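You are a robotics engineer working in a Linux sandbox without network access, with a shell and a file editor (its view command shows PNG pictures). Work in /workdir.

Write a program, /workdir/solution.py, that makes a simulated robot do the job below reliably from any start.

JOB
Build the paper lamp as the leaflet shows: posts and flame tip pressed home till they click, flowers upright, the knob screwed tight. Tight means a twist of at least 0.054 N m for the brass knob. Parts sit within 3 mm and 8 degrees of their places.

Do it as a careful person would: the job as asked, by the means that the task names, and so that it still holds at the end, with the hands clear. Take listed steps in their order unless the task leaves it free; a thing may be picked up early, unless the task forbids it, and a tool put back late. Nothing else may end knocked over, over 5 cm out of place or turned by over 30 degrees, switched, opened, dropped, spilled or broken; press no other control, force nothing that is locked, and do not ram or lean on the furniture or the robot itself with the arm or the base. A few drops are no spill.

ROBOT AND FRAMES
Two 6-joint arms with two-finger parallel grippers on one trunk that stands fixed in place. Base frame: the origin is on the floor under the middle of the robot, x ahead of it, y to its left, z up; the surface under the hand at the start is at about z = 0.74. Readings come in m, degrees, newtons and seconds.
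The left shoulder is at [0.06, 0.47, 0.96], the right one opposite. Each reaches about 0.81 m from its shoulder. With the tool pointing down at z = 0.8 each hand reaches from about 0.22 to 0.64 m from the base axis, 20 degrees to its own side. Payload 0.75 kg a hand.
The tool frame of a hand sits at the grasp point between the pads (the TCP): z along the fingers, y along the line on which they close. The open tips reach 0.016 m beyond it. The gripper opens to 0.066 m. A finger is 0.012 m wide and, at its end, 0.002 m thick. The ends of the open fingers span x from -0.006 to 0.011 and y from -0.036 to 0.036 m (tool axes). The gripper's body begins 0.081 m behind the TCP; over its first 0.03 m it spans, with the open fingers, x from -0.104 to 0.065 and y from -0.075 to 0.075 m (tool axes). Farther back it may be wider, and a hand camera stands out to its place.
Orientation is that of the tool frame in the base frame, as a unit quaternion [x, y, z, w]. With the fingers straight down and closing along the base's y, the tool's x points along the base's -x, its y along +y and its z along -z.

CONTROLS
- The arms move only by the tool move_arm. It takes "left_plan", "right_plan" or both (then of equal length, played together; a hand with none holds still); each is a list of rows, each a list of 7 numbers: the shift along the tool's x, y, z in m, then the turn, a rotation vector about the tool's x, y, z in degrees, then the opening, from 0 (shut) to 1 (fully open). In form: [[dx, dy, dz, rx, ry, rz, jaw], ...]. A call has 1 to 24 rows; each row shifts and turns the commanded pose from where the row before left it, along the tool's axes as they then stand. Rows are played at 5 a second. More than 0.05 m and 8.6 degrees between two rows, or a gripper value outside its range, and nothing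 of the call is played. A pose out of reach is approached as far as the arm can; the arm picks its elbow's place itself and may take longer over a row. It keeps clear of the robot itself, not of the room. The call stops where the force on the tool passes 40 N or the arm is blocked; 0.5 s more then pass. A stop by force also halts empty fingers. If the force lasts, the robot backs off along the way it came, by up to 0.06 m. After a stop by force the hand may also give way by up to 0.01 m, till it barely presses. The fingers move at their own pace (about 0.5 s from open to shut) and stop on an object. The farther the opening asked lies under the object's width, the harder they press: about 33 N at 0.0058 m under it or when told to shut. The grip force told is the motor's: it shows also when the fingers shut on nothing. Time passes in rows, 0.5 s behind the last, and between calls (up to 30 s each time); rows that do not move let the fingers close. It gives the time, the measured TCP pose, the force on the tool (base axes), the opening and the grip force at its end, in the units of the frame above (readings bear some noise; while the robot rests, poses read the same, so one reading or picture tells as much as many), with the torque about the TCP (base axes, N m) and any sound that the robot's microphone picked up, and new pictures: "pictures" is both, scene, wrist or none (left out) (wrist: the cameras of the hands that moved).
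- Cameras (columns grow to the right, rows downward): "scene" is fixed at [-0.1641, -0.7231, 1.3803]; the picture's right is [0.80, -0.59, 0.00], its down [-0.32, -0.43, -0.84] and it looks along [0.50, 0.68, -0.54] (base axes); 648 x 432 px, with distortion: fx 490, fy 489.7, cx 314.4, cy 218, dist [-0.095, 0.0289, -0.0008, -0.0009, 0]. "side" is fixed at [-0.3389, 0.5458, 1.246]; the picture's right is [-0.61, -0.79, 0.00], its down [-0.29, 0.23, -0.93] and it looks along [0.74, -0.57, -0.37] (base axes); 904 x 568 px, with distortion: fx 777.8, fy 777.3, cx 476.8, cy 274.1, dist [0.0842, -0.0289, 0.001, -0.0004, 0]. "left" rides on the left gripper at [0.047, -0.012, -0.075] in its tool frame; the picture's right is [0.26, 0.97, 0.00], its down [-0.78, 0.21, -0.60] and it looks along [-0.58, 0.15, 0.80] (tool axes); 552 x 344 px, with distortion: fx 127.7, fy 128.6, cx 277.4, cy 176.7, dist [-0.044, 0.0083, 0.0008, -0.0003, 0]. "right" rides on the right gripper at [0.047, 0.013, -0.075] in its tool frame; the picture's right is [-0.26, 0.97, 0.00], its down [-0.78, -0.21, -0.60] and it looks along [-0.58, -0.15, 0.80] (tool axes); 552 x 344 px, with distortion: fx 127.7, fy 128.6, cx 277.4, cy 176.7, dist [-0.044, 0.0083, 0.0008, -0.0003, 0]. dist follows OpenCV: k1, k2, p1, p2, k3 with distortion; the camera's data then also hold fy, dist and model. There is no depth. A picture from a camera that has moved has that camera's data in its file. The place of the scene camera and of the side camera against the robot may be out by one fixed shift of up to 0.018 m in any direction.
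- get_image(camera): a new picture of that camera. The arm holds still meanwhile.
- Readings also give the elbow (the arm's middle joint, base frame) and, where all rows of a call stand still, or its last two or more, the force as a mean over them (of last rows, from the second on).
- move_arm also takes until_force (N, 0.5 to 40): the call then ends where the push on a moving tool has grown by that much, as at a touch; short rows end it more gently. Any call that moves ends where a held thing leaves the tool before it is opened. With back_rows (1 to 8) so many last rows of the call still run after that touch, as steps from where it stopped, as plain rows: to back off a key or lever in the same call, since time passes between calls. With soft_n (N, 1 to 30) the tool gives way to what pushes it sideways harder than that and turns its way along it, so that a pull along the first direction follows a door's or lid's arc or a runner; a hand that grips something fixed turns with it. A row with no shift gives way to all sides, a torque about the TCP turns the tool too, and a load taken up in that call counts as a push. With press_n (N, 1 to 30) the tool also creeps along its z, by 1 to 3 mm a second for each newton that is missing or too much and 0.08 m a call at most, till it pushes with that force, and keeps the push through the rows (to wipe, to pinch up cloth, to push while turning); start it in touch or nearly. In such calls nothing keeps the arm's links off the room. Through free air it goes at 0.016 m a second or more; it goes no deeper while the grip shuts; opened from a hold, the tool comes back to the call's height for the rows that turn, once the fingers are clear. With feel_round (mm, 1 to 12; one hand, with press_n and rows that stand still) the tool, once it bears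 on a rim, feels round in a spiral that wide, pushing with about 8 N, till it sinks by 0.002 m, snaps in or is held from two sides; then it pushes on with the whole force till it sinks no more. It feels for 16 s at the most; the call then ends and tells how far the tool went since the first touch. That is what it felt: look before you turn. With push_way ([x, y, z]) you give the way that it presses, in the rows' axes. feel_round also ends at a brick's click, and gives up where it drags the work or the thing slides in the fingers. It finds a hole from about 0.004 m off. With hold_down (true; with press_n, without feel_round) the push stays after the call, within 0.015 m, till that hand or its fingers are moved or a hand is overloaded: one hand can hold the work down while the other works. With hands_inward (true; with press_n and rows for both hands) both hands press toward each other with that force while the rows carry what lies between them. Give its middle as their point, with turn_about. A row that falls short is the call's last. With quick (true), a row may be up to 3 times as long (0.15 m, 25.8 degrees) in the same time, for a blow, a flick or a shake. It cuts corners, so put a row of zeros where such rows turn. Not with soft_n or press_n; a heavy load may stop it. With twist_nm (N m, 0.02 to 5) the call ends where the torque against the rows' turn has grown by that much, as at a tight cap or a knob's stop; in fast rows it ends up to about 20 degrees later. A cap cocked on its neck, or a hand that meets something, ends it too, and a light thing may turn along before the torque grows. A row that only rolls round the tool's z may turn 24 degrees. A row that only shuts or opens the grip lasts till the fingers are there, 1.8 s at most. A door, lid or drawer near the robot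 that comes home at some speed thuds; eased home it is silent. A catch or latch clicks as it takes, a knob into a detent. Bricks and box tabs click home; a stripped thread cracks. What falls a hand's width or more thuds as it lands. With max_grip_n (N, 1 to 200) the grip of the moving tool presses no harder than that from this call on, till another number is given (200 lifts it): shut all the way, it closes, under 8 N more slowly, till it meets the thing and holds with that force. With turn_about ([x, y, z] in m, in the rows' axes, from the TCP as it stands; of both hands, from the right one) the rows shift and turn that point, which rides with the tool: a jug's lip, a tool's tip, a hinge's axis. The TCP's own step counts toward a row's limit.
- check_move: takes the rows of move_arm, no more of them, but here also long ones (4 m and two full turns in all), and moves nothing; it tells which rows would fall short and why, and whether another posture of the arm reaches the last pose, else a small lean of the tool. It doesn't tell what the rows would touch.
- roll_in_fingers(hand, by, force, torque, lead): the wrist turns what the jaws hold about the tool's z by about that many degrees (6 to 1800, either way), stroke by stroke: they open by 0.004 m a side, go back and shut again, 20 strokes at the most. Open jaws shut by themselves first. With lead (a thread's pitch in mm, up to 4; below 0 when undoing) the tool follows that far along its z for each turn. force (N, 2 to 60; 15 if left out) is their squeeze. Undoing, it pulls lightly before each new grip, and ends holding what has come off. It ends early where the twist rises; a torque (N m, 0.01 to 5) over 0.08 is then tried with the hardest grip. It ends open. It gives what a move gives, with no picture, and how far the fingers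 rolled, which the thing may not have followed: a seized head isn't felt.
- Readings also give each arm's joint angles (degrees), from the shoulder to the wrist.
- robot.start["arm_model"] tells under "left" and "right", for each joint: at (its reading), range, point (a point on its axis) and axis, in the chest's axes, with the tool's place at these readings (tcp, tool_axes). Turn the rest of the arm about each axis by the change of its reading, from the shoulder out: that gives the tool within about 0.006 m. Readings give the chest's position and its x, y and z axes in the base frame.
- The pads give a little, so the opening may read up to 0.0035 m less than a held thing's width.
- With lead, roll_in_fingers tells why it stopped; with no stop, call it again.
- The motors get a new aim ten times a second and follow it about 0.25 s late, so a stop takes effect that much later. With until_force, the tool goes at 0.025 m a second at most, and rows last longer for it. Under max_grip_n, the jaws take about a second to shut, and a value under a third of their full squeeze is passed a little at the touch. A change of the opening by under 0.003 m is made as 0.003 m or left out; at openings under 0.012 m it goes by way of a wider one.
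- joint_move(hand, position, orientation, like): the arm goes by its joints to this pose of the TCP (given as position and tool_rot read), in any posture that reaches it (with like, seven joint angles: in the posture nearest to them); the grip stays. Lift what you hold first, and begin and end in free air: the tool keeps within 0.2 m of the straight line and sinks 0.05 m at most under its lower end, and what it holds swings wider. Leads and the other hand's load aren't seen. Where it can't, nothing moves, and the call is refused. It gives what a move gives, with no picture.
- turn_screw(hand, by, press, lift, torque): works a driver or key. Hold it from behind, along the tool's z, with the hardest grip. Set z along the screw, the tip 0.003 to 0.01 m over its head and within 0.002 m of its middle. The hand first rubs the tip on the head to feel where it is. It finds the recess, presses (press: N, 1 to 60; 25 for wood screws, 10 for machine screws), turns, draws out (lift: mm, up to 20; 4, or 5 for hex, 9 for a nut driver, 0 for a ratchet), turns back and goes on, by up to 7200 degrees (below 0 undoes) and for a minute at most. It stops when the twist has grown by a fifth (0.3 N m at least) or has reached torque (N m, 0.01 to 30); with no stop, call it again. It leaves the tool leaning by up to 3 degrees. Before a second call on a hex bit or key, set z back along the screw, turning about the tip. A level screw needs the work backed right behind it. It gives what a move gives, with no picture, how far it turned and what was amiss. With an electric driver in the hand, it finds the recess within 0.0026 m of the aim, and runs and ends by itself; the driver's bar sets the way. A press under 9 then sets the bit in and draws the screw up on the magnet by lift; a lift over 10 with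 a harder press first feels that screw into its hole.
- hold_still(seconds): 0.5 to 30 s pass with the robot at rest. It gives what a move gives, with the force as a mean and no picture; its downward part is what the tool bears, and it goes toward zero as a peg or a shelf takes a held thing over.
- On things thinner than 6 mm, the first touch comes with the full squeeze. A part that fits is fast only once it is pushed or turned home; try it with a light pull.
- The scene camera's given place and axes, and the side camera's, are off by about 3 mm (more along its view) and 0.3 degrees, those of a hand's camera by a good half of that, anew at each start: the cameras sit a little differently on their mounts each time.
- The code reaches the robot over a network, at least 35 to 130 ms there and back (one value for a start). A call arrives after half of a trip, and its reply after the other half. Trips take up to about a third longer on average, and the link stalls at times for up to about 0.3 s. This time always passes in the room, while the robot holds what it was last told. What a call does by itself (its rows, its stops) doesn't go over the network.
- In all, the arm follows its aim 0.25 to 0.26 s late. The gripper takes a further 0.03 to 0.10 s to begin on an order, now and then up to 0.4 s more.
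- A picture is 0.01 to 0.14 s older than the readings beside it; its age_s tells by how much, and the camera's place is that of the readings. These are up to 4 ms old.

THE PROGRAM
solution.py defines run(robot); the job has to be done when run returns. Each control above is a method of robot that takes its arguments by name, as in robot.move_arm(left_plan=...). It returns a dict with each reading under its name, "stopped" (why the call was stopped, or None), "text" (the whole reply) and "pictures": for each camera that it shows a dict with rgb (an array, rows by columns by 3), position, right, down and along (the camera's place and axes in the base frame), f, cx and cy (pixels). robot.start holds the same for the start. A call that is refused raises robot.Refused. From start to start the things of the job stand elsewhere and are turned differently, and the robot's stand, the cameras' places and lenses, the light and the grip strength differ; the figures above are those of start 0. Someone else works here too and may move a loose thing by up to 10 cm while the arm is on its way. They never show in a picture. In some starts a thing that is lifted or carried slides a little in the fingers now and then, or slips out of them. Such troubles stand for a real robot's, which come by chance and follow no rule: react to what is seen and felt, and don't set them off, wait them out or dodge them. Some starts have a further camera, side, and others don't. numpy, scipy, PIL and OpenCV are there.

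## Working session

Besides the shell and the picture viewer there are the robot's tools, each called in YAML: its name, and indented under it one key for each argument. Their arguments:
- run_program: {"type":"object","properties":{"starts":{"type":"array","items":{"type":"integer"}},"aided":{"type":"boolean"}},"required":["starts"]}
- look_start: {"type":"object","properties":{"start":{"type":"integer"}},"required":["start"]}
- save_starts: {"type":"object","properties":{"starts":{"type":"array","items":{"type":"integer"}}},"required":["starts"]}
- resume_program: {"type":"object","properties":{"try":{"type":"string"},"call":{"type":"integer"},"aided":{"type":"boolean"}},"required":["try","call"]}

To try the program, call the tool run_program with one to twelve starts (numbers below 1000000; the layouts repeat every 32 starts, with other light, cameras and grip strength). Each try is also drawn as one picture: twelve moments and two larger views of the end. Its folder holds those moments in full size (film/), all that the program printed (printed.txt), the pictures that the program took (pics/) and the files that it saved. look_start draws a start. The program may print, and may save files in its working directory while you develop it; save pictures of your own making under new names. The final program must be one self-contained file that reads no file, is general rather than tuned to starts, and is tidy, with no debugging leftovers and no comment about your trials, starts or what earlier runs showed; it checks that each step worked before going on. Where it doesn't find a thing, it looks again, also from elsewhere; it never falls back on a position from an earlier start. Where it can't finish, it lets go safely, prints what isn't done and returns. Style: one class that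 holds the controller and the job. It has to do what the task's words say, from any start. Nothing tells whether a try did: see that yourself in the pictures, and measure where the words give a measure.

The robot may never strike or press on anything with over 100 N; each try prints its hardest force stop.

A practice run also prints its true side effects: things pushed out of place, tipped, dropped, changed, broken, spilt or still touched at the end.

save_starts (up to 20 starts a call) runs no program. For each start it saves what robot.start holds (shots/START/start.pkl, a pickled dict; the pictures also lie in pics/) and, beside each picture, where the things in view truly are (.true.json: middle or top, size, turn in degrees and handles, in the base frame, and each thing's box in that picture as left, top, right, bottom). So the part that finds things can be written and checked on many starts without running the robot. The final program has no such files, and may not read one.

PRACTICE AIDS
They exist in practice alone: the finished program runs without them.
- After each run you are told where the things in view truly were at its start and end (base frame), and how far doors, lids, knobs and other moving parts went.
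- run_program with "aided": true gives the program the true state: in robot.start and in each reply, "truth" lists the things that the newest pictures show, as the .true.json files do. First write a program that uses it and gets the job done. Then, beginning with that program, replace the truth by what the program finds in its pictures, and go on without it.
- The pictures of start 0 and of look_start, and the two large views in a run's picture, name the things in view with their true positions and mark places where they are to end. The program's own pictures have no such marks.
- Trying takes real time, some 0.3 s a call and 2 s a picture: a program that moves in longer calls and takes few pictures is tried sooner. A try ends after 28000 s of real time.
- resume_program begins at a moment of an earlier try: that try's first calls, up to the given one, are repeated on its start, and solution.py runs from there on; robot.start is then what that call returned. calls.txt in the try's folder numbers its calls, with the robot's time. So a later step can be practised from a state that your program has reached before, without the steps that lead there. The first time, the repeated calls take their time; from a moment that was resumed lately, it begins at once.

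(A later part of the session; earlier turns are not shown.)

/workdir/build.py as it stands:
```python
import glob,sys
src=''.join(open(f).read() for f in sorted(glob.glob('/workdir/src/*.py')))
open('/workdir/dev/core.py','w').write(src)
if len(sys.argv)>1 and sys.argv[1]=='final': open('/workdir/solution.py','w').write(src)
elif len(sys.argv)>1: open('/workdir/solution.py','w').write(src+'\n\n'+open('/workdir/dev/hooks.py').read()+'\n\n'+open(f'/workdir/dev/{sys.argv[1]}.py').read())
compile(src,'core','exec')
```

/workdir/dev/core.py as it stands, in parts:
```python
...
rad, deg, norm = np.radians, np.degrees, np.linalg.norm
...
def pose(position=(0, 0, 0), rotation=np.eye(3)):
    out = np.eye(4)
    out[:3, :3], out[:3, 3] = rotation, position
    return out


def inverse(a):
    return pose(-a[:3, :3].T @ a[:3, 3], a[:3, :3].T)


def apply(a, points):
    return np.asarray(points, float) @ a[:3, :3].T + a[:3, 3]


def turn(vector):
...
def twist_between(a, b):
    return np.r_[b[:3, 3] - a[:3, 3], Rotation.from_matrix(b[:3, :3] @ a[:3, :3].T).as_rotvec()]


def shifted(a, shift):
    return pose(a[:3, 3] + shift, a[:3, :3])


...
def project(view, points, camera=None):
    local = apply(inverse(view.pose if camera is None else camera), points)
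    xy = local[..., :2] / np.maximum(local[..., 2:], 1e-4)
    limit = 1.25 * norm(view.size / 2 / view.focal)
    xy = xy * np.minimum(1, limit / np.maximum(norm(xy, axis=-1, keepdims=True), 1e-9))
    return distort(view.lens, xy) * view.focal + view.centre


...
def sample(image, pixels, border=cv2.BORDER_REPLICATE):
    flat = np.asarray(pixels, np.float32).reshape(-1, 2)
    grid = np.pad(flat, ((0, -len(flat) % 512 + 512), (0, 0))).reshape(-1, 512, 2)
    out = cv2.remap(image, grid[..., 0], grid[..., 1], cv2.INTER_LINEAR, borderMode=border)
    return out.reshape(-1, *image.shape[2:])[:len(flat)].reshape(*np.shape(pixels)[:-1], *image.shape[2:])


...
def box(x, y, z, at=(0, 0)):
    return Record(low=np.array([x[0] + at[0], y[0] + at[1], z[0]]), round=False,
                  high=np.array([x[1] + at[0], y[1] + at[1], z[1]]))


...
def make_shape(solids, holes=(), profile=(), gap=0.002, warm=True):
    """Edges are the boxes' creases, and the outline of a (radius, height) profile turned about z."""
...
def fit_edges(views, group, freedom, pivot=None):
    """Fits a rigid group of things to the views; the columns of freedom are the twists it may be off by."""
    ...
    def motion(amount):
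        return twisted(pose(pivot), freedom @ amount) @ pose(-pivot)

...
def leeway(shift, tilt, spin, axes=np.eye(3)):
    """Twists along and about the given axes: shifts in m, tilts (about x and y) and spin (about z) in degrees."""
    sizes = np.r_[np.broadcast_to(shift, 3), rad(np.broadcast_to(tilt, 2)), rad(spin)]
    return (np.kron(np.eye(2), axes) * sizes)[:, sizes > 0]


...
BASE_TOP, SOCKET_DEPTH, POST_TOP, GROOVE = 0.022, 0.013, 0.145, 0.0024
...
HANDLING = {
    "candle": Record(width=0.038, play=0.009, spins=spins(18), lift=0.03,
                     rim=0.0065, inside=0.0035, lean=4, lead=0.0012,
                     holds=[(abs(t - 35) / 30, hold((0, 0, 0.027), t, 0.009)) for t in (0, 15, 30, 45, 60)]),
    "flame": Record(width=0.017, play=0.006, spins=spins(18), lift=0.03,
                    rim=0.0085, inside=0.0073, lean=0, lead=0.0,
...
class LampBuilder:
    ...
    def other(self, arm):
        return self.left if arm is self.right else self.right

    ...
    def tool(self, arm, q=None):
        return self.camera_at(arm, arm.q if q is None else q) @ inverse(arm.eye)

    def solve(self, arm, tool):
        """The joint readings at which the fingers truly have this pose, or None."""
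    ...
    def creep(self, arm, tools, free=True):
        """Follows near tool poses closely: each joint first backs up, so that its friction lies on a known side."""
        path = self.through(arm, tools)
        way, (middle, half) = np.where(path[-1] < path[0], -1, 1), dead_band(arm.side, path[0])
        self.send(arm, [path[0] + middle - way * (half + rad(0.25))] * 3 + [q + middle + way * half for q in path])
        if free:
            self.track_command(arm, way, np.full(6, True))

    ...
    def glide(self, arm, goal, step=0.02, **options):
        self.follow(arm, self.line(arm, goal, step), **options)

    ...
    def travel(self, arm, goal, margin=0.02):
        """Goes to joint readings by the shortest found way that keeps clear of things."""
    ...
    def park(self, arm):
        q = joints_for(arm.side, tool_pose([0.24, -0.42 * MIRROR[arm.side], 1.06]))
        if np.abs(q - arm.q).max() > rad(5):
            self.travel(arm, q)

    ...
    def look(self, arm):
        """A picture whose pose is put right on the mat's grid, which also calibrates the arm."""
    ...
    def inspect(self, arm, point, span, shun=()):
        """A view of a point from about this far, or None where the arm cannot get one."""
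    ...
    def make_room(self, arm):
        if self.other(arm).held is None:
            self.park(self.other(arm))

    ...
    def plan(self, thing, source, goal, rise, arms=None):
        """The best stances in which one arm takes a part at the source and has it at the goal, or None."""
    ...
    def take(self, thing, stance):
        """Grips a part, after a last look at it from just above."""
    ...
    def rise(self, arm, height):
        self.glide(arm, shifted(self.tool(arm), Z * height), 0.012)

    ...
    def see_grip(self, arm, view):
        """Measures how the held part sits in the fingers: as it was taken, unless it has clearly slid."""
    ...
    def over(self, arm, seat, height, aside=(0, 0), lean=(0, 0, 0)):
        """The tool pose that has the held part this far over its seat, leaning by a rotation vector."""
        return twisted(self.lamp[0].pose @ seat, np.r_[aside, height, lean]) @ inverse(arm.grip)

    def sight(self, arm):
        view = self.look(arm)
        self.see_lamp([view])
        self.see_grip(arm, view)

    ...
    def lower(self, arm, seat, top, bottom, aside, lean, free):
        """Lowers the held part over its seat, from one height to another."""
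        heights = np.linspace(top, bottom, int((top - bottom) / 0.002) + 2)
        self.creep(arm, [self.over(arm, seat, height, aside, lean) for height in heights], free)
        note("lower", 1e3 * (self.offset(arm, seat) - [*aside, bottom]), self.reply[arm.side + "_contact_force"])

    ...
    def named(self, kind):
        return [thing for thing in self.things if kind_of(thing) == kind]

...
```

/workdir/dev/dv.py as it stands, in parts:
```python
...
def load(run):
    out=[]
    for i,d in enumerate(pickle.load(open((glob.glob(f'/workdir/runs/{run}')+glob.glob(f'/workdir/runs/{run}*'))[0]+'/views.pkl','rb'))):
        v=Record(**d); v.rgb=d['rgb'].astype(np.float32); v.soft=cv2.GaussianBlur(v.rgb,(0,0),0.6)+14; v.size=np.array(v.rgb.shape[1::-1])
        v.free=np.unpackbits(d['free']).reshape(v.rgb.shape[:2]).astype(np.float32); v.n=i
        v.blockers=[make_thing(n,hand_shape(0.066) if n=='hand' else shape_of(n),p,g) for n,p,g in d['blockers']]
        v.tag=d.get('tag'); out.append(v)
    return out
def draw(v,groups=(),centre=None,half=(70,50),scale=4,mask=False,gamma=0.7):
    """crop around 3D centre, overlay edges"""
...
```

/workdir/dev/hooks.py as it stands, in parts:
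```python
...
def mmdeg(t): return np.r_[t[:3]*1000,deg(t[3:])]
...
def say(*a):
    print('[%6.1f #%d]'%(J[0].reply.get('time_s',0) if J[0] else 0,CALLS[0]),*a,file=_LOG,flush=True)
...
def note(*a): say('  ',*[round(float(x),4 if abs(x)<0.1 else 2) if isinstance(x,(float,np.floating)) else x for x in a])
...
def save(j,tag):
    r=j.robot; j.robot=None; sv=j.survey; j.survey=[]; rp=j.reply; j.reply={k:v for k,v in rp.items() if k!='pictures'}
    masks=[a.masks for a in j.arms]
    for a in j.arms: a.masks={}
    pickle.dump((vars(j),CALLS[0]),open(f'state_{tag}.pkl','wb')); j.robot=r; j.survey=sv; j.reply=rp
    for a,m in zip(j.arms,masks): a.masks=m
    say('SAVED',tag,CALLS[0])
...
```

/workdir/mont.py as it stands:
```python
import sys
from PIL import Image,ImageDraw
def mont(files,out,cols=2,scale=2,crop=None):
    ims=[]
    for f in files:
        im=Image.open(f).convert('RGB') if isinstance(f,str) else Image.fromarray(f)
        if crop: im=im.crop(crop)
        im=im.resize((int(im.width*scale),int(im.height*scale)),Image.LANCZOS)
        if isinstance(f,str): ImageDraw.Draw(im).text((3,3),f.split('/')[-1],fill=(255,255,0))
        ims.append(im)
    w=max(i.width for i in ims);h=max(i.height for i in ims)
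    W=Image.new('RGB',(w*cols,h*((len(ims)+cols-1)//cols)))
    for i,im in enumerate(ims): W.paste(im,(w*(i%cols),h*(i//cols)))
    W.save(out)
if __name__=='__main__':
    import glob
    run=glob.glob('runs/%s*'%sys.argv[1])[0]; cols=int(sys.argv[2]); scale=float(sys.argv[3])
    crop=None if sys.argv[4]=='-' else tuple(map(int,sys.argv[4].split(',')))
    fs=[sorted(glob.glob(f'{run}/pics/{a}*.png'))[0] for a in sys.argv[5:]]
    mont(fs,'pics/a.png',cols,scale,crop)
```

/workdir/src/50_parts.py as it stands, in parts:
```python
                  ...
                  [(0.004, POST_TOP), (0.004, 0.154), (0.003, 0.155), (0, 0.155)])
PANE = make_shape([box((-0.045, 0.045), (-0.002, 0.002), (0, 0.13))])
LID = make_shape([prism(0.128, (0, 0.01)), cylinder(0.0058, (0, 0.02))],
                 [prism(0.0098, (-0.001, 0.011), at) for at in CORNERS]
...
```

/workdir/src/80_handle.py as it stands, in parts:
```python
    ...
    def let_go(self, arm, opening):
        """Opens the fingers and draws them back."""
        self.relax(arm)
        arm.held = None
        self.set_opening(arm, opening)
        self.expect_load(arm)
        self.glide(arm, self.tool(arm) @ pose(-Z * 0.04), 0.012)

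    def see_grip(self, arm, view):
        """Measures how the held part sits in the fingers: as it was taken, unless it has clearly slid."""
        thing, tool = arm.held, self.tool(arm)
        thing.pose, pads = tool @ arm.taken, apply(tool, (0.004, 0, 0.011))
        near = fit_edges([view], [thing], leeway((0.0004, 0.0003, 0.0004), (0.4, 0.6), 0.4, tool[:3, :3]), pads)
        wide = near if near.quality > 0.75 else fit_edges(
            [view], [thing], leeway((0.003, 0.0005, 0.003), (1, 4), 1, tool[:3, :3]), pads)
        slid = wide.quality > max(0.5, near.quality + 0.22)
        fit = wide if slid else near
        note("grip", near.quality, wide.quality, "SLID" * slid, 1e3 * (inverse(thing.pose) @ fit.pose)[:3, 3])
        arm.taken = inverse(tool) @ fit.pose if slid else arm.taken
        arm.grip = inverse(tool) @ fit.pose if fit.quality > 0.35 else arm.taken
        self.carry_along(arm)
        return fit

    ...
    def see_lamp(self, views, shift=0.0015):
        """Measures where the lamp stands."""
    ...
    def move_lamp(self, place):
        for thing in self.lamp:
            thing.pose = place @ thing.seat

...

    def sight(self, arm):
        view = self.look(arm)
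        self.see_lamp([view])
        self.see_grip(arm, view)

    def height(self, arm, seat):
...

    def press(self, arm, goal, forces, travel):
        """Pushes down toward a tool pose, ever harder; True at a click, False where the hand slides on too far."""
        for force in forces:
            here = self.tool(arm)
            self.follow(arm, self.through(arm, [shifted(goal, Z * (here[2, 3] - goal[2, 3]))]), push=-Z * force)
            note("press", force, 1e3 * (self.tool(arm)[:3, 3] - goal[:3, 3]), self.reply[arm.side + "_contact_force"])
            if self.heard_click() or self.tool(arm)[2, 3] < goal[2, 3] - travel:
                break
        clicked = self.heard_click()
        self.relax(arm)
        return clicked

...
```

View /workdir/pics/a.png

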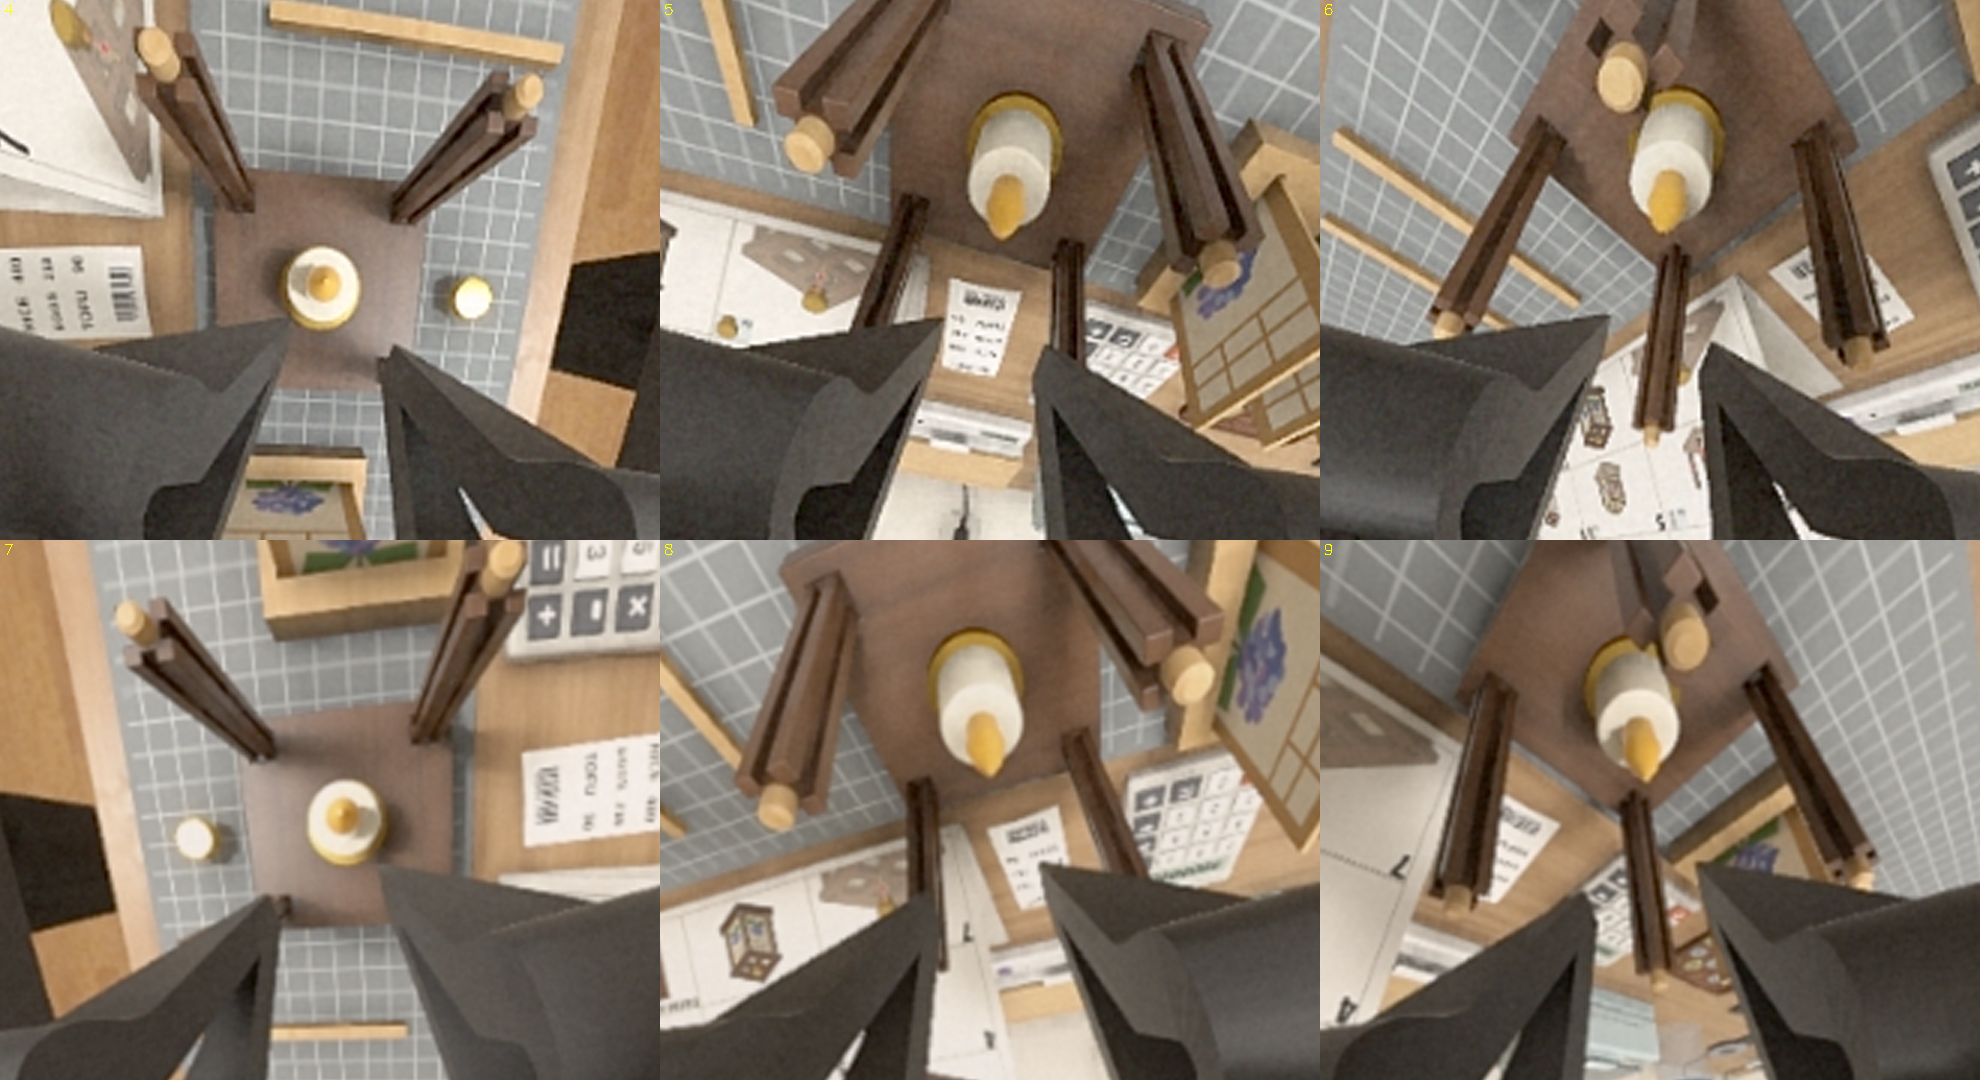

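```bash
cd /workdir && cat > dev/e9.py <<'E'
RESUME='019_start14/state_posts.pkl'
def corners(j,seat,P): 
    L=inverse(j.lamp[0].pose@seat)@P; return (apply(L,[[-.045,0,0],[.045,0,0]])-[[-.045,0,.132],[.045,0,.132]]).ravel()*1e3
@guarded
def run(j):
    way=HANDLING['pane']; th=j.named('pane')[0]; seat=pose([0,0.05,BASE_TOP])
    p=j.plan(th,th.pose,j.lamp[0].pose@seat,0.145); arm=p.arm; obs=j.other(arm); seat=seat@p.place.spin
    say('plan',arm.side,deg(p.place.path[1]),deg(np.arccos(-p.take.grasp[2,2])))
    j.make_room(arm); j.take(th,p.take); j.rise(arm,way.lift); j.see_grip(arm,j.look(arm))
    j.travel(arm,j.solve(arm,j.over(arm,seat,way.rim+0.025))); j.sight(arm)
    for k in range(3): j.lower(arm,seat,way.rim+0.019,way.rim+0.013,np.zeros(2),np.zeros(3),True)
    j.sight(arm); say('own',corners(j,seat,th.pose))
    pt=apply(j.lamp[0].pose@seat,[0,0,way.rim]); vs=[]
    for k in range(3):
        v=j.inspect(obs,pt,0.12,vs); vs.append(v)
        f=fit_edges([v],j.lamp,leeway(0.001,0.2,0.2),pt); v.pose=inverse(f.motion)@v.pose
        g=fit_edges([v],[th],leeway(0.001,0.5,0.5)); say('obs',round(f.quality,2),mmdeg(twist_between(pose(pt),f.motion@pose(pt))),round(g.quality,2),corners(j,seat,g.pose),g.sigma,(v.pose[:3,3]-pt)*1e3)
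    g=fit_edges(vs,[th],leeway(0.001,0.5,0.5)); say('all',corners(j,seat,g.pose))
    save(j,'hover')
    for k in range(10):
        j.lower(arm,seat,way.rim+0.008,way.rim+0.003,np.zeros(2),np.zeros(3),True); j.sight(arm); say('hover',corners(j,seat,th.pose))
        j.lower(arm,seat,way.rim+0.004,way.rim-0.003,np.zeros(2),np.zeros(3),False); say('PECK',corners(j,seat,th.pose))
        v=j.look(obs); f=fit_edges([v],j.lamp,leeway(0.001,0.2,0.2),pt); v.pose=inverse(f.motion)@v.pose
        g=fit_edges([v],[th],leeway(0.001,0.5,0.5)); say(' obs',corners(j,seat,g.pose))
E
python3 build.py e9; tail -1 runs/019_start14/calls.txt
```

```text
335 381.8 s get_image
```

resume_program:
  try: "019_start14"
  call: 335

```text
start 14: the program ran to its end; ended at 463 s after 89 calls; force stops 0; side effects: an pane1 is still touched; picture: runs/020_start14/film.png
truly, at the start (base frame, m): battery candle middle [0.31, 0.079, 0.773], turned 41.0 degrees; paper pane middle [0.435, 0.135, 0.815], turned 0.0 degrees; paper pane middle [0.435, 0.183, 0.815], turned 0.0 degrees; paper pane middle [0.435, 0.231, 0.815], turned 0.0 degrees; paper pane middle [0.435, 0.279, 0.815], turned 0.0 degrees; lattice lid middle [0.429, -0.436, 0.758], turned 9.0 degrees; flame tip middle [0.339, 0.252, 0.757], turned -89.0 degrees; grooved post middle [0.295, -0.189, 0.766], turned -149.0 degrees; grooved post middle [0.343, -0.189, 0.766], turned -149.0 degrees; grooved post middle [0.391, -0.189, 0.766], turned -149.0 degrees; grooved post middle [0.439, -0.189, 0.766], turned -149.0 degrees; brass knob middle [0.317, 0.0, 0.759], turned 122.0 degrees; wind-up radio crank middle [0.44, 0.553, 0.839], turned to -0.0 degrees (shut 0.0, open 360.0); lamp base middle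 [0.42, 0.0, 0.762], turned -90.0 degrees; fifty yen coin middle [0.555, 0.348, 0.745], turned -31.0 degrees; fifty yen coin middle [0.561, 0.312, 0.745], turned 141.0 degrees
truly, at the end (base frame, m): battery candle middle [0.421, 0.002, 0.795], turned 84.0 degrees; paper pane middle [0.421, 0.052, 0.967], turned 0.0 degrees; paper pane middle [0.435, 0.183, 0.815], turned 0.0 degrees; paper pane middle [0.435, 0.231, 0.815], turned 0.0 degrees; paper pane middle [0.435, 0.279, 0.815], turned 0.0 degrees; lattice lid middle [0.429, -0.436, 0.758], turned 9.0 degrees; flame tip middle [0.421, 0.002, 0.829], turned -154.0 degrees; grooved post middle [0.371, -0.049, 0.834], turned 3.0 degrees; grooved post middle [0.47, 0.052, 0.834], turned 91.0 degrees; grooved post middle [0.471, -0.048, 0.834], turned 90.0 degrees; grooved post middle [0.37, 0.051, 0.834], turned 1.0 degrees; brass knob middle [0.317, 0.0, 0.759], turned 122.0 degrees; lamp base middle [0.421, 0.002, 0.762], turned -89.0 degrees; grey craft board middle [0.385, 0.0, 0.758], turned -90.0 degrees; calculator plus button middle [0.541, 0.109, 0.756], slid to -0.0 (shut 0.0, open 0.002); calculator minus button middle [0.566, 0.109, 0.756], slid to -0.0 (shut 0.0, open 0.002)
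truly, parts that move: wind-up radio crank turns from 0 (shut) to 360 (open) degrees: -0 at the start, -0 to -0 on the way, -0 at the end; calculator plus button slides from 0 (shut) to 2 (open) mm: -0 at the start, -0 to -0 on the way, -0 at the end; calculator equals button slides from 0 (shut) to 2 (open) mm: -0 at the start, -0 to -0 on the way, -0 at the end; washers drawer slides from 0 (shut) to 95 (open) mm: 0 at the start, 0 to 0 on the way, 0 at the end; spares drawer slides from 0 (shut) to 95 (open) mm: 0 at the start, 0 to 0 on the way, 0 at the end; cells drawer slides from 0 (shut) to 95 (open) mm: -0 at the start, -0 to -0 on the way, -0 at the end; calculator minus button slides from 0 (shut) to 2 (open) mm: -0 at the start, -0 to -0 on the way, -0 at the end; calculator zero button slides from 0 (shut) to 2 (open) mm: -0 at the start, -0 to -0 on the way, -0 at the end
```

```bash
cd /workdir && grep -v " look \|  lamp" runs/020_start14/log.txt | cut -c9-220 | sed 's/  */ /g' | head -100
```

```text
#335] plan left [ 56.71 32.88 74.54 -20.46 61.76 63.29] 21.999999999999996
#341] take pane 0 0.72 182 [-0.76 -1.53 -0.05]
#345] gripped 0.0027 24.9 [ 0.69 -0.76 -0.06]
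#347] grip 0.78 0.78 [-0.52 0.80 -0.02]
#350] grip 0.81 0.81 [-0.24 0.23 -0.03]
#352] lower [-0.01 0.56 0.15] [9.7, -15.3, 5.0]
#354] lower [ 0.27 0.05 -0.06] [10.0, -16.5, 5.2]
#356] lower [ 1.12 0.91 -0.31] [10.5, -15.6, 4.9]
#357] grip 0.83 0.83 [-0.22 0.09 -0.03]
#357] own [ 1.42 0.80 12.33 1.42 1.29 12.69]
#360] obs 0.76 [ 0.43 -0.40 -0.36 0.07 0.15 0.11] 0.78 [ 2.61 1.27 12.88 2.61 1.59 13.69] [ 0.42 0.70 0.27 0.79 0.39 0.90] [ 14.66 -138.84 54.13]
#362] obs 0.75 [ 0.40 -0.48 -0.31 0.07 0.14 0.10] 0.73 [ 2.58 1.19 12.89 2.58 1.54 13.67] [ 0.43 0.72 0.27 0.80 0.40 0.90] [ 14.55 -138.80 54.16]
#364] obs 0.75 [ 0.47 -0.56 -0.30 0.09 0.14 0.11] 0.77 [ 2.58 1.27 12.92 2.58 1.62 13.69] [ 0.42 0.70 0.27 0.79 0.39 0.90] [ 14.58 -138.83 54.15]
#364] all [ 2.87 1.84 12.78 2.86 1.84 13.82]
#364] SAVED hover 364
#366] lower [-1.16 0.11 -0.56] [10.3, -16.5, 5.0]
#367] grip 0.94 0.94 [-0.32 -0.04 -0.07]
#367] hover [-0.57 0.28 2.37 -0.57 0.08 2.21]
#369] lower [-0.33 -0.66 2.80] [8.6, -14.9, 5.5]
#369] PECK [ 0.04 -0.51 -0.36 0.04 -0.62 -0.04]
#370] obs [ 0.75 0.10 0.08 0.75 -0.24 0.51]
#372] lower [ 0.03 -0.57 4.31] [8.8, -14.4, 6.1]
#373] grip 0.89 0.89 [-0.71 1.08 -0.06]
#373] hover [-0.22 0.71 7.19 -0.22 0.92 7.46]
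#375] lower [-0.72 -0.82 2.35] [8.4, -14.0, 6.6]
#375] PECK [-0.45 -0.72 -0.77 -0.45 -0.69 -0.54]
#376] obs [ 0.73 -0.47 -0.48 0.73 -0.62 0.20]
#378] lower [-0.69 0.33 0.56] [9.9, -16.2, 4.9]
#379] grip 0.91 0.91 [-0.71 0.35 -0.03]
#379] hover [-0.46 -0.13 3.89 -0.46 -0.22 3.47]
#381] lower [-0.95 -0.77 2.58] [7.7, -14.4, 5.2]
#381] PECK [-0.58 -0.59 -0.40 -0.58 -0.79 -0.42]
#382] obs [ 0.70 -0.34 -0.18 0.70 -0.74 0.30]
#384] lower [-0.83 0.08 0.34] [9.8, -15.5, 5.5]
#385] grip 0.92 0.92 [-0.77 0.37 -0.05]
#385] hover [-0.25 0.53 3.21 -0.25 -0.08 3.45]
#387] lower [-0.49 -0.04 2.66] [9.0, -14.8, 4.7]
#387] PECK [-0.11 0.13 -0.32 -0.11 0.00 -0.35]
#388] obs [ 0.79 0.55 0.06 0.78 0.07 0.46]
#390] lower [-0.45 -0.02 0.21] [9.3, -16.1, 4.7]
#391] grip 0.91 0.91 [-0.77 0.33 -0.11]
#391] hover [ 0.03 -0.02 3.03 0.03 -0.11 2.74]
#393] lower [-0.19 -1.51 2.79] [8.9, -14.5, 5.6]
#393] PECK [ 0.20 -1.31 -0.24 0.20 -1.66 -0.18]
#394] obs [ 0.78 -0.78 0.14 0.78 -1.29 0.55]
#396] lower [-0.38 0.67 -0.14] [10.3, -15.7, 4.6]
#397] grip 0.94 0.94 [-0.99 0.39 -0.08]
#397] hover [-0.27 0.96 2.99 -0.27 1.14 2.65]
#399] lower [-0.85 0.24 2.67] [8.2, -14.4, 5.1]
#399] PECK [-0.45 0.46 -0.32 -0.45 0.18 -0.33]
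#400] obs [ 0.75 1.00 0.00 0.75 0.36 0.43]
#402] lower [-0.28 -0.57 1.55] [9.8, -15.3, 5.3]
#403] grip 0.9 0.9 [-1.10 0.46 -0.04]
#403] hover [-0.10 -0.01 4.35 -0.11 -0.57 4.23]
#405] lower [-0.66 0.57 2.22] [9.1, -15.5, 4.7]
#405] PECK [-0.30 0.64 -0.91 -0.30 0.89 -0.65]
#406] obs [ 0.85 1.25 -0.26 0.84 1.15 0.44]
#408] lower [-0.48 0.82 1.60] [9.0, -14.3, 4.7]
#409] grip 0.94 0.94 [-0.83 0.44 -0.08]
#409] hover [ 0.13 1.10 4.62 0.13 0.95 4.98]
#411] lower [-0.02 1.01 3.43] [8.0, -14.6, 6.2]
#411] PECK [ 0.28 1.11 0.28 0.28 1.10 0.57]
#412] obs [ 0.79 1.73 0.68 0.79 1.36 1.03]
#414] lower [-0.11 0.86 -0.00] [11.3, -16.2, 3.8]
#415] grip 0.96 0.96 [-0.89 0.41 -0.11]
#415] hover [ 0.08 1.21 2.66 0.08 1.20 2.76]
#417] lower [-0.49 0.49 2.70] [8.4, -15.4, 5.4]
#417] PECK [-0.13 0.73 -0.46 -0.13 0.48 -0.13]
#418] obs [ 0.81 1.39 -0.02 0.81 0.76 0.44]
#420] lower [-0.29 1.85 1.33] [9.0, -14.8, 4.1]
#421] grip 0.94 0.94 [-0.99 0.59 -0.10]
#421] hover [-0.02 1.77 4.30 -0.02 2.41 3.95]
#423] lower [-0.16 0.35 2.88] [7.5, -13.9, 5.6]
#423] PECK [ 0.17 0.41 -0.29 0.17 0.41 0.04]
#424] obs [ 0.89 1.20 0.20 0.89 0.83 0.46]
```

```bash
cd /workdir/dev && grep -n " look " ../runs/020_start14/log.txt | awk '{print $5,$6}' | tr '\n' ' '; python3 - <<'E'
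from dv import *
V=load('020_start14')
ims=[]
for n in (14,13):
    v=V[n]; held=[b for b in v.blockers if b.name=='pane 0']; lamp=[b for b in v.blockers if b.name in v.lamp]
    h=(75,45) if v.side=='right' else (50,45); 
    for g in ([],[held,lamp]): ims.append(draw(v,g,[0,0.052,0.902],(75,42),6))
mont(ims,'/workdir/pics/a.png',2,1)
E
```

```text
0 left 1 left 2 left 3 left 4 right 5 right 6 right 7 left 8 right 9 left 10 right 11 left 12 right 13 left 14 right 15 left 16 right 17 left 18 right 19 left 20 right 21 left 22 right 23 left 24 right 25 left 26 right 
```

View /workdir/pics/a.png

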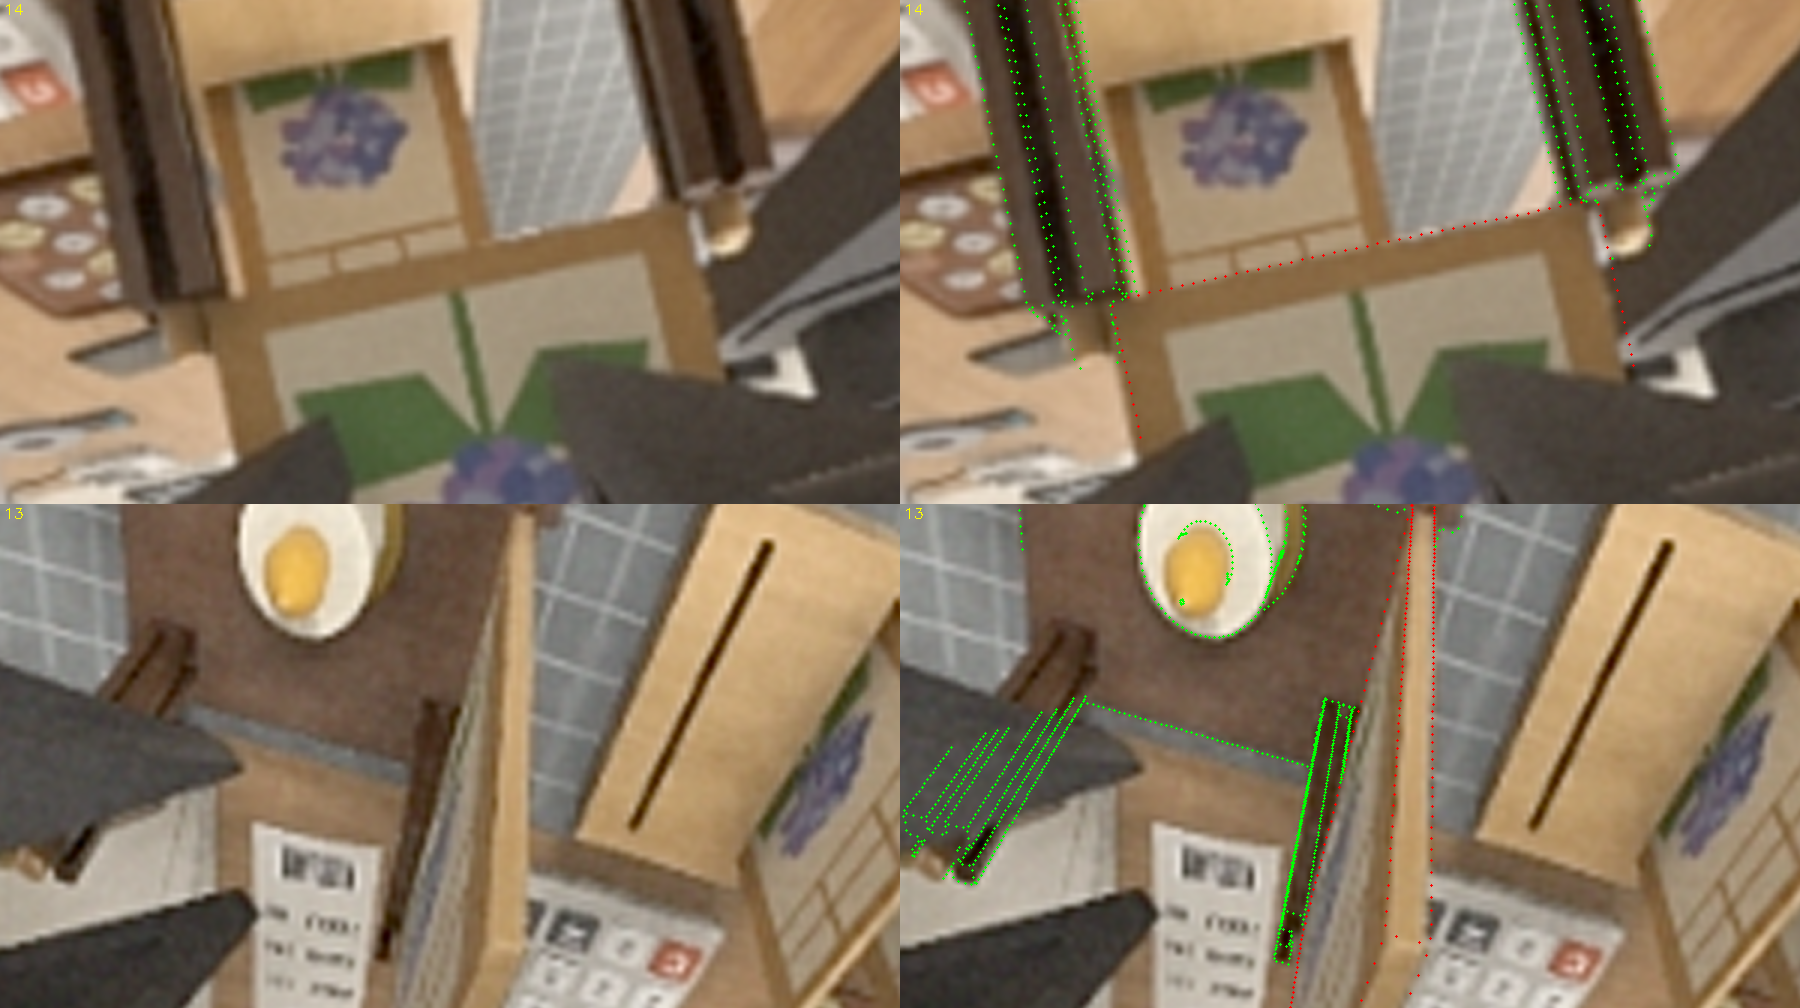

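```bash
cd /workdir/dev && cat > t45.py <<'E'
from dv import *
V=load('020_start14')
v=V[4]; P=[b for b in v.blockers if b.name=='pane 0'][0]
f=fit_edges([v],[P],leeway(0.002,0.5,0.5)); P=f.pose
e=apply(inverse(P),v.pose[:3,3]); s=np.sign(e[1])
def prof(pts): return sample(v.rgb,project(v,apply(P,pts.reshape(-1,3))).reshape(pts.shape[:-1]+(2,))).mean(0)
a=np.arange(-0.049,-0.033,0.0005); z=np.arange(0.012,0.02,0.001)
for sg in (1,-1):
    A,Zz=np.meshgrid(a*sg,z); print(np.c_[np.abs(a)*1e3,prof(np.stack([A,0*A+s*0.002,Zz],-1))[:,2]].round(1).T)
a=np.arange(-0.004,0.012,0.0005); x=np.arange(0.01,0.03,0.001)
A,Xx=np.meshgrid(a,x); print(np.c_[a*1e3,prof(np.stack([Xx,0*A+s*0.002,A],-1))[:,2]].round(1).T)
E
python3 t45.py | sed 's/\.00//g; s/0 / /g; s/  */ /g'
```

```text
[[ 49 48.5 48 47.5 47 46.5 46 45.5 45 44.5 44 43.5 43 42.5 42 41.5 41 40.5 4 39.5 39 38.5 38 37.5 37 36.5 36 35.50
 35 34.5 34 33.50]
 [ 88.3 86.3 83.7 81.2 79.5 77.1 73.8 70.1 64 59 55.4 50.8 46.3 44 41.5 39.3 38.2 37.8 37.5 37.4 37.3 37.2 37.4 37.3 37 37.2 38 40.10
 45.5 53.8 61.3 64.80]]
[[ 49 48.5 48 47.5 47 46.5 46 45.5 45 44.5 44 43.5 43 42.5 42 41.5 41 40.5 4 39.5 39 38.5 38 37.50
 37 36.5 36 35.5 35 34.5 34 33.50]
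 [ 99.2 100.1 100.4 101 101.7 101 92.3 74.9 56.5 42.8 34.3 31.1 30.8 31.4 31.3 30.8 30.2 30.4 30.7 31.2 31.9 32 31.6 30.60
 30.3 30.7 31.7 33.7 36 37.8 37.6 36.90]]
[[-4 -3.5 -3 -2.5 -2 -1.5 -1 -0.5 0.5 1 1.5 2 2.5 3 3.5 4 4.5 5 5.5 6 6.5 7 7.5 8 8.5 9 9.5 1 10.5 11 11.50]
 [90.1 82.5 70.6 57.8 47.8 42.5 41.1 41.2 41.1 40.6 40.2 40.1 40.3 40.6 41.1 41.4 41.2 40.8 40.4 40.2 41.7 46.8 57.7 73.1 87.1 95.1 97.6 96.8 94 90.7 87.9 85.40]]
```

```bash
cd /workdir/dev && cat > t45.py <<'E'
from dv import *
V=load('020_start14'); ims=[]
for n in (4,14):
    v=V[n]; P=[b for b in v.blockers if b.name=='pane 0'][0].pose
    e=apply(inverse(P),v.pose[:3,3]); s=np.sign(e[1]); print(e)
    A,Zz=np.meshgrid(np.arange(-0.062,0.062,0.0001),np.arange(0.025,-0.012,-0.0001))
    pts=np.stack([A,0*A+s*0.002,Zz],-1)
    im=sample(v.rgb,project(v,apply(P,pts.reshape(-1,3))).reshape(A.shape+(2,))); im=(255*(im/im.max())**0.7).astype(np.uint8).copy()
    for x in (-45,45,-35,35): im[::6,int((x+62)/0.1)]=(255,0,0)
    for h in (0,10): im[int((25-h)/0.1),::6]=(255,0,0)
    ims.append(im)
mont(ims,'/workdir/pics/a.png',1,1)
E
python3 t45.py
```

```text
[ 0.01 -0.14  0.04]
[ 0.01 -0.14  0.05]
```

View /workdir/pics/a.png

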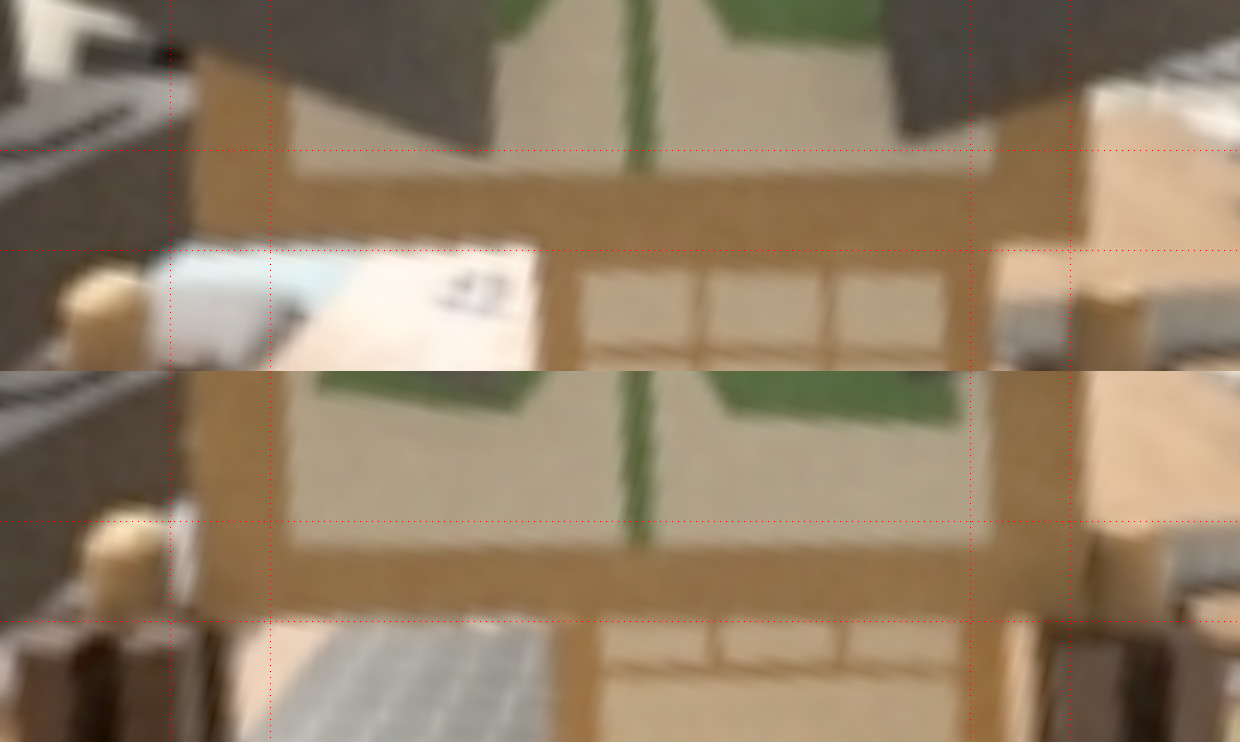

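```bash
cd /workdir && python3 - <<'E'
p='src/50_parts.py'; s=open(p).read()
s=s.replace("PANE = make_shape([box((-0.045, 0.045), (-0.002, 0.002), (0, 0.13))])","""PANE = make_shape([box((-0.045, 0.045), (-0.002, 0.002), (0, 0.13))],
                  [box((-0.0351, 0.0351), face, (0.007, 0.123)) for face in ((-0.003, -0.0019), (0.0019, 0.003))])""")
open(p,'w').write(s)
p='src/80_handle.py'; s=open(p).read()
s=s.replace("def see_grip(self, arm, view):","def see_grip(self, arm, views):").replace("near = fit_edges([view], [thing], leeway((0.0004, 0.0003, 0.0004), (0.4, 0.6), 0.4, tool[:3, :3]), pads)",
"""slack = len(views)
        near = fit_edges(views, [thing], slack * leeway((0.0004, 0.0003, 0.0004), (0.4, 0.6), 0.4, tool[:3, :3]), pads)""").replace("            [view], [thing], leeway((0.003, 0.0005","            views, [thing], leeway((0.003, 0.0005")
s=s.replace('''    def sight(self, arm):
        view = self.look(arm)
        self.see_lamp([view])
        self.see_grip(arm, view)
''','''    def sight(self, arm, watched=False):
        """Measures the lamp and the held part, also through the other hand's camera where that watches."""
        views = [self.look(arm)]
        self.see_lamp(views)
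        if watched:
            view = self.look(self.other(arm))
            fit = fit_edges([view], self.lamp, leeway(0.001, 0.2, 0.2), arm.held.pose[:3, 3])
            note("watcher", fit.quality, fit.count, 1e3 * fit.amount[:3] * 0.001)
            view.pose = inverse(fit.motion) @ view.pose
            views += [view] if fit.quality > 0.4 else []
        self.see_grip(arm, views)
''')
s=s.replace('''    def press(self, arm, goal''','''    def pane_over(self, arm, seat, corner, tilt, swing=0.0):
        """The tool pose that has a pane's near lower corner this far from its groove's mouth, the far one tilted up."""
        place = pose(PANE_CORNERS[0] + corner + Z * HANDLING["pane"].rim, turn(Z * rad(swing)) @ turn(-Y * rad(tilt)))
        return self.lamp[0].pose @ seat @ place @ pose(-PANE_CORNERS[0]) @ inverse(arm.grip)

    def pane_corners(self, arm, seat):
        """How far the held pane's lower corners are from the mouths of their grooves."""
        corners = apply(inverse(self.lamp[0].pose @ seat) @ arm.held.pose, PANE_CORNERS)
        return corners - PANE_CORNERS - Z * HANDLING["pane"].rim

    def thread_near_corner(self, arm, seat, watched):
        aim = np.array([0.0006, 0.0, 0.0])
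        for attempt in range(8):
            goal = aim + Y * self.random.normal() * 0.0003
            heights = np.linspace(0.013, -0.003, 8)
            self.creep(arm, [self.pane_over(arm, seat, goal + Z * height, 5) for height in heights], False)
            near = self.pane_corners(arm, seat)[0]
            note("near", 1e3 * near, 1e3 * aim)
            if near[2] < -0.0015:
                return True
            aim[:2] -= 0.3 * np.clip(near - goal + aim - [0.0006, 0, 0], -0.002, 0.002)[:2]
            self.glide(arm, self.pane_over(arm, seat, aim + Z * 0.014, 5), 0.006, free=False)
        return False

    def thread_far_corner(self, arm, seat):
        for attempt in range(8):
            swing = self.random.normal() * min(attempt, 3) * 0.15
            self.glide(arm, self.pane_over(arm, seat, [0.0005, 0, -0.005], 5, swing), 0.003, free=False)
            if self.pane_corners(arm, seat)[0, 2] > -0.0025:
                return False
            self.creep(arm, [self.pane_over(arm, seat, [-0.0005, 0, -0.005], tilt, swing) for tilt in np.linspace(5, 1, 6)], False)
            note("far", 1e3 * self.pane_corners(arm, seat).ravel(), swing)
            if self.pane_corners(arm, seat)[1, 2] < -0.0018:
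                return True
        return False

    def press(self, arm, goal''')
open(p,'w').write(s)
p='src/50_parts.py'; s=open(p).read()
s=s.replace("LID = make_shape","PANE_CORNERS = np.array([-0.045 * X, 0.045 * X])\nLID = make_shape")
open(p,'w').write(s)
E
cat > dev/e10.py <<'E'
RESUME='020_start14/state_hover.pkl'
@guarded
def run(j):
    way=HANDLING['pane']; arm=j.left; th=arm.held
    seat=min((pose([0,0.05,BASE_TOP])@s for s in way.spins),key=lambda s:norm(twist_between(j.lamp[0].pose@s,th.pose)))
    def C(t): say(t,1e3*j.pane_corners(arm,seat).ravel())
    for rep in range(4):
        for k in range(2): j.creep(arm,[j.pane_over(arm,seat,[0,0,h],5) for h in (0.02,0.018,0.016,0.014)])
        j.sight(arm,True); C('hover')
        if not j.thread_near_corner(arm,seat,True): say('NO NEAR')
        else:
            j.sight(arm,True); C('near in')
            ok=j.thread_far_corner(arm,seat); j.sight(arm,True); C('far %s'%ok)
        if rep==3 and ok: break
        j.glide(arm,shifted(j.tool(arm),Z*0.02),0.004,free=False)
    else: return
    j.park(j.right)
    for h in (-0.012,-0.03,-0.07,-0.11,-0.13):
        j.glide(arm,j.pane_over(arm,seat,[0,0,h],0),0.005,free=False); C('down')
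    j.sight(arm); C('seen'); j.let_go(arm,0.018); th.seat=seat; j.lamp.append(th); j.move_lamp(j.lamp[0].pose); j.see_lamp([j.look(arm)]); save(j,'pane0')
E
python3 build.py e10; sed -n 363,365p runs/020_start14/calls.txt
```

```text
363 412.5 s move_arm
364 412.6 s get_image
365 413.0 s check_move
```

resume_program:
  try: "020_start14"
  call: 364

```text
start 14: the program ran to its end; ended at 497 s after 89 calls; force stops 0; side effects: none; picture: runs/021_start14/film.png
truly, at the start (base frame, m): battery candle middle [0.31, 0.079, 0.773], turned 41.0 degrees; paper pane middle [0.435, 0.135, 0.815], turned 0.0 degrees; paper pane middle [0.435, 0.183, 0.815], turned 0.0 degrees; paper pane middle [0.435, 0.231, 0.815], turned 0.0 degrees; paper pane middle [0.435, 0.279, 0.815], turned 0.0 degrees; lattice lid middle [0.429, -0.436, 0.758], turned 9.0 degrees; flame tip middle [0.339, 0.252, 0.757], turned -89.0 degrees; grooved post middle [0.295, -0.189, 0.766], turned -149.0 degrees; grooved post middle [0.343, -0.189, 0.766], turned -149.0 degrees; grooved post middle [0.391, -0.189, 0.766], turned -149.0 degrees; grooved post middle [0.439, -0.189, 0.766], turned -149.0 degrees; brass knob middle [0.317, 0.0, 0.759], turned 122.0 degrees; wind-up radio crank middle [0.44, 0.553, 0.839], turned to -0.0 degrees (shut 0.0, open 360.0); lamp base middle [0.42, 0.0, 0.762], turned -90.0 degrees; fifty yen coin middle [0.555, 0.348, 0.745], turned -31.0 degrees; fifty yen coin middle [0.561, 0.312, 0.745], turned 141.0 degrees
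truly, at the end (base frame, m): battery candle middle [0.421, 0.002, 0.795], turned 84.0 degrees; paper pane middle [0.42, 0.052, 0.835], turned 1.0 degrees; paper pane middle [0.435, 0.183, 0.815], turned 0.0 degrees; paper pane middle [0.435, 0.231, 0.815], turned 0.0 degrees; paper pane middle [0.435, 0.279, 0.815], turned 0.0 degrees; lattice lid middle [0.429, -0.436, 0.758], turned 9.0 degrees; flame tip middle [0.421, 0.002, 0.829], turned -153.0 degrees; grooved post middle [0.371, -0.049, 0.834], turned 3.0 degrees; grooved post middle [0.47, 0.053, 0.834], turned 91.0 degrees; grooved post middle [0.471, -0.047, 0.834], turned 90.0 degrees; grooved post middle [0.37, 0.051, 0.834], turned 2.0 degrees; brass knob middle [0.317, 0.0, 0.759], turned 122.0 degrees; lamp base middle [0.42, 0.002, 0.762], turned -89.0 degrees; grey craft board middle [0.385, 0.0, 0.758], turned -90.0 degrees; calculator plus button middle [0.541, 0.109, 0.756], slid to -0.0 (shut 0.0, open 0.002); calculator equals button middle [0.541, 0.136, 0.756], slid to -0.0 (shut 0.0, open 0.002)
truly, parts that move: wind-up radio crank turns from 0 (shut) to 360 (open) degrees: -0 at the start, -0 to -0 on the way, -0 at the end; calculator plus button slides from 0 (shut) to 2 (open) mm: -0 at the start, -0 to -0 on the way, -0 at the end; calculator minus button slides from 0 (shut) to 2 (open) mm: -0 at the start, -0 to -0 on the way, -0 at the end; washers drawer slides from 0 (shut) to 95 (open) mm: 0 at the start, 0 to 0 on the way, 0 at the end; spares drawer slides from 0 (shut) to 95 (open) mm: 0 at the start, 0 to 0 on the way, 0 at the end; cells drawer slides from 0 (shut) to 95 (open) mm: -0 at the start, -0 to -0 on the way, -0 at the end; calculator equals button slides from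 0 (shut) to 2 (open) mm: -0 at the start, -0 to -0 on the way, -0 at the end; calculator zero button slides from 0 (shut) to 2 (open) mm: -0 at the start, -0 to -0 on the way, -0 at the end
```

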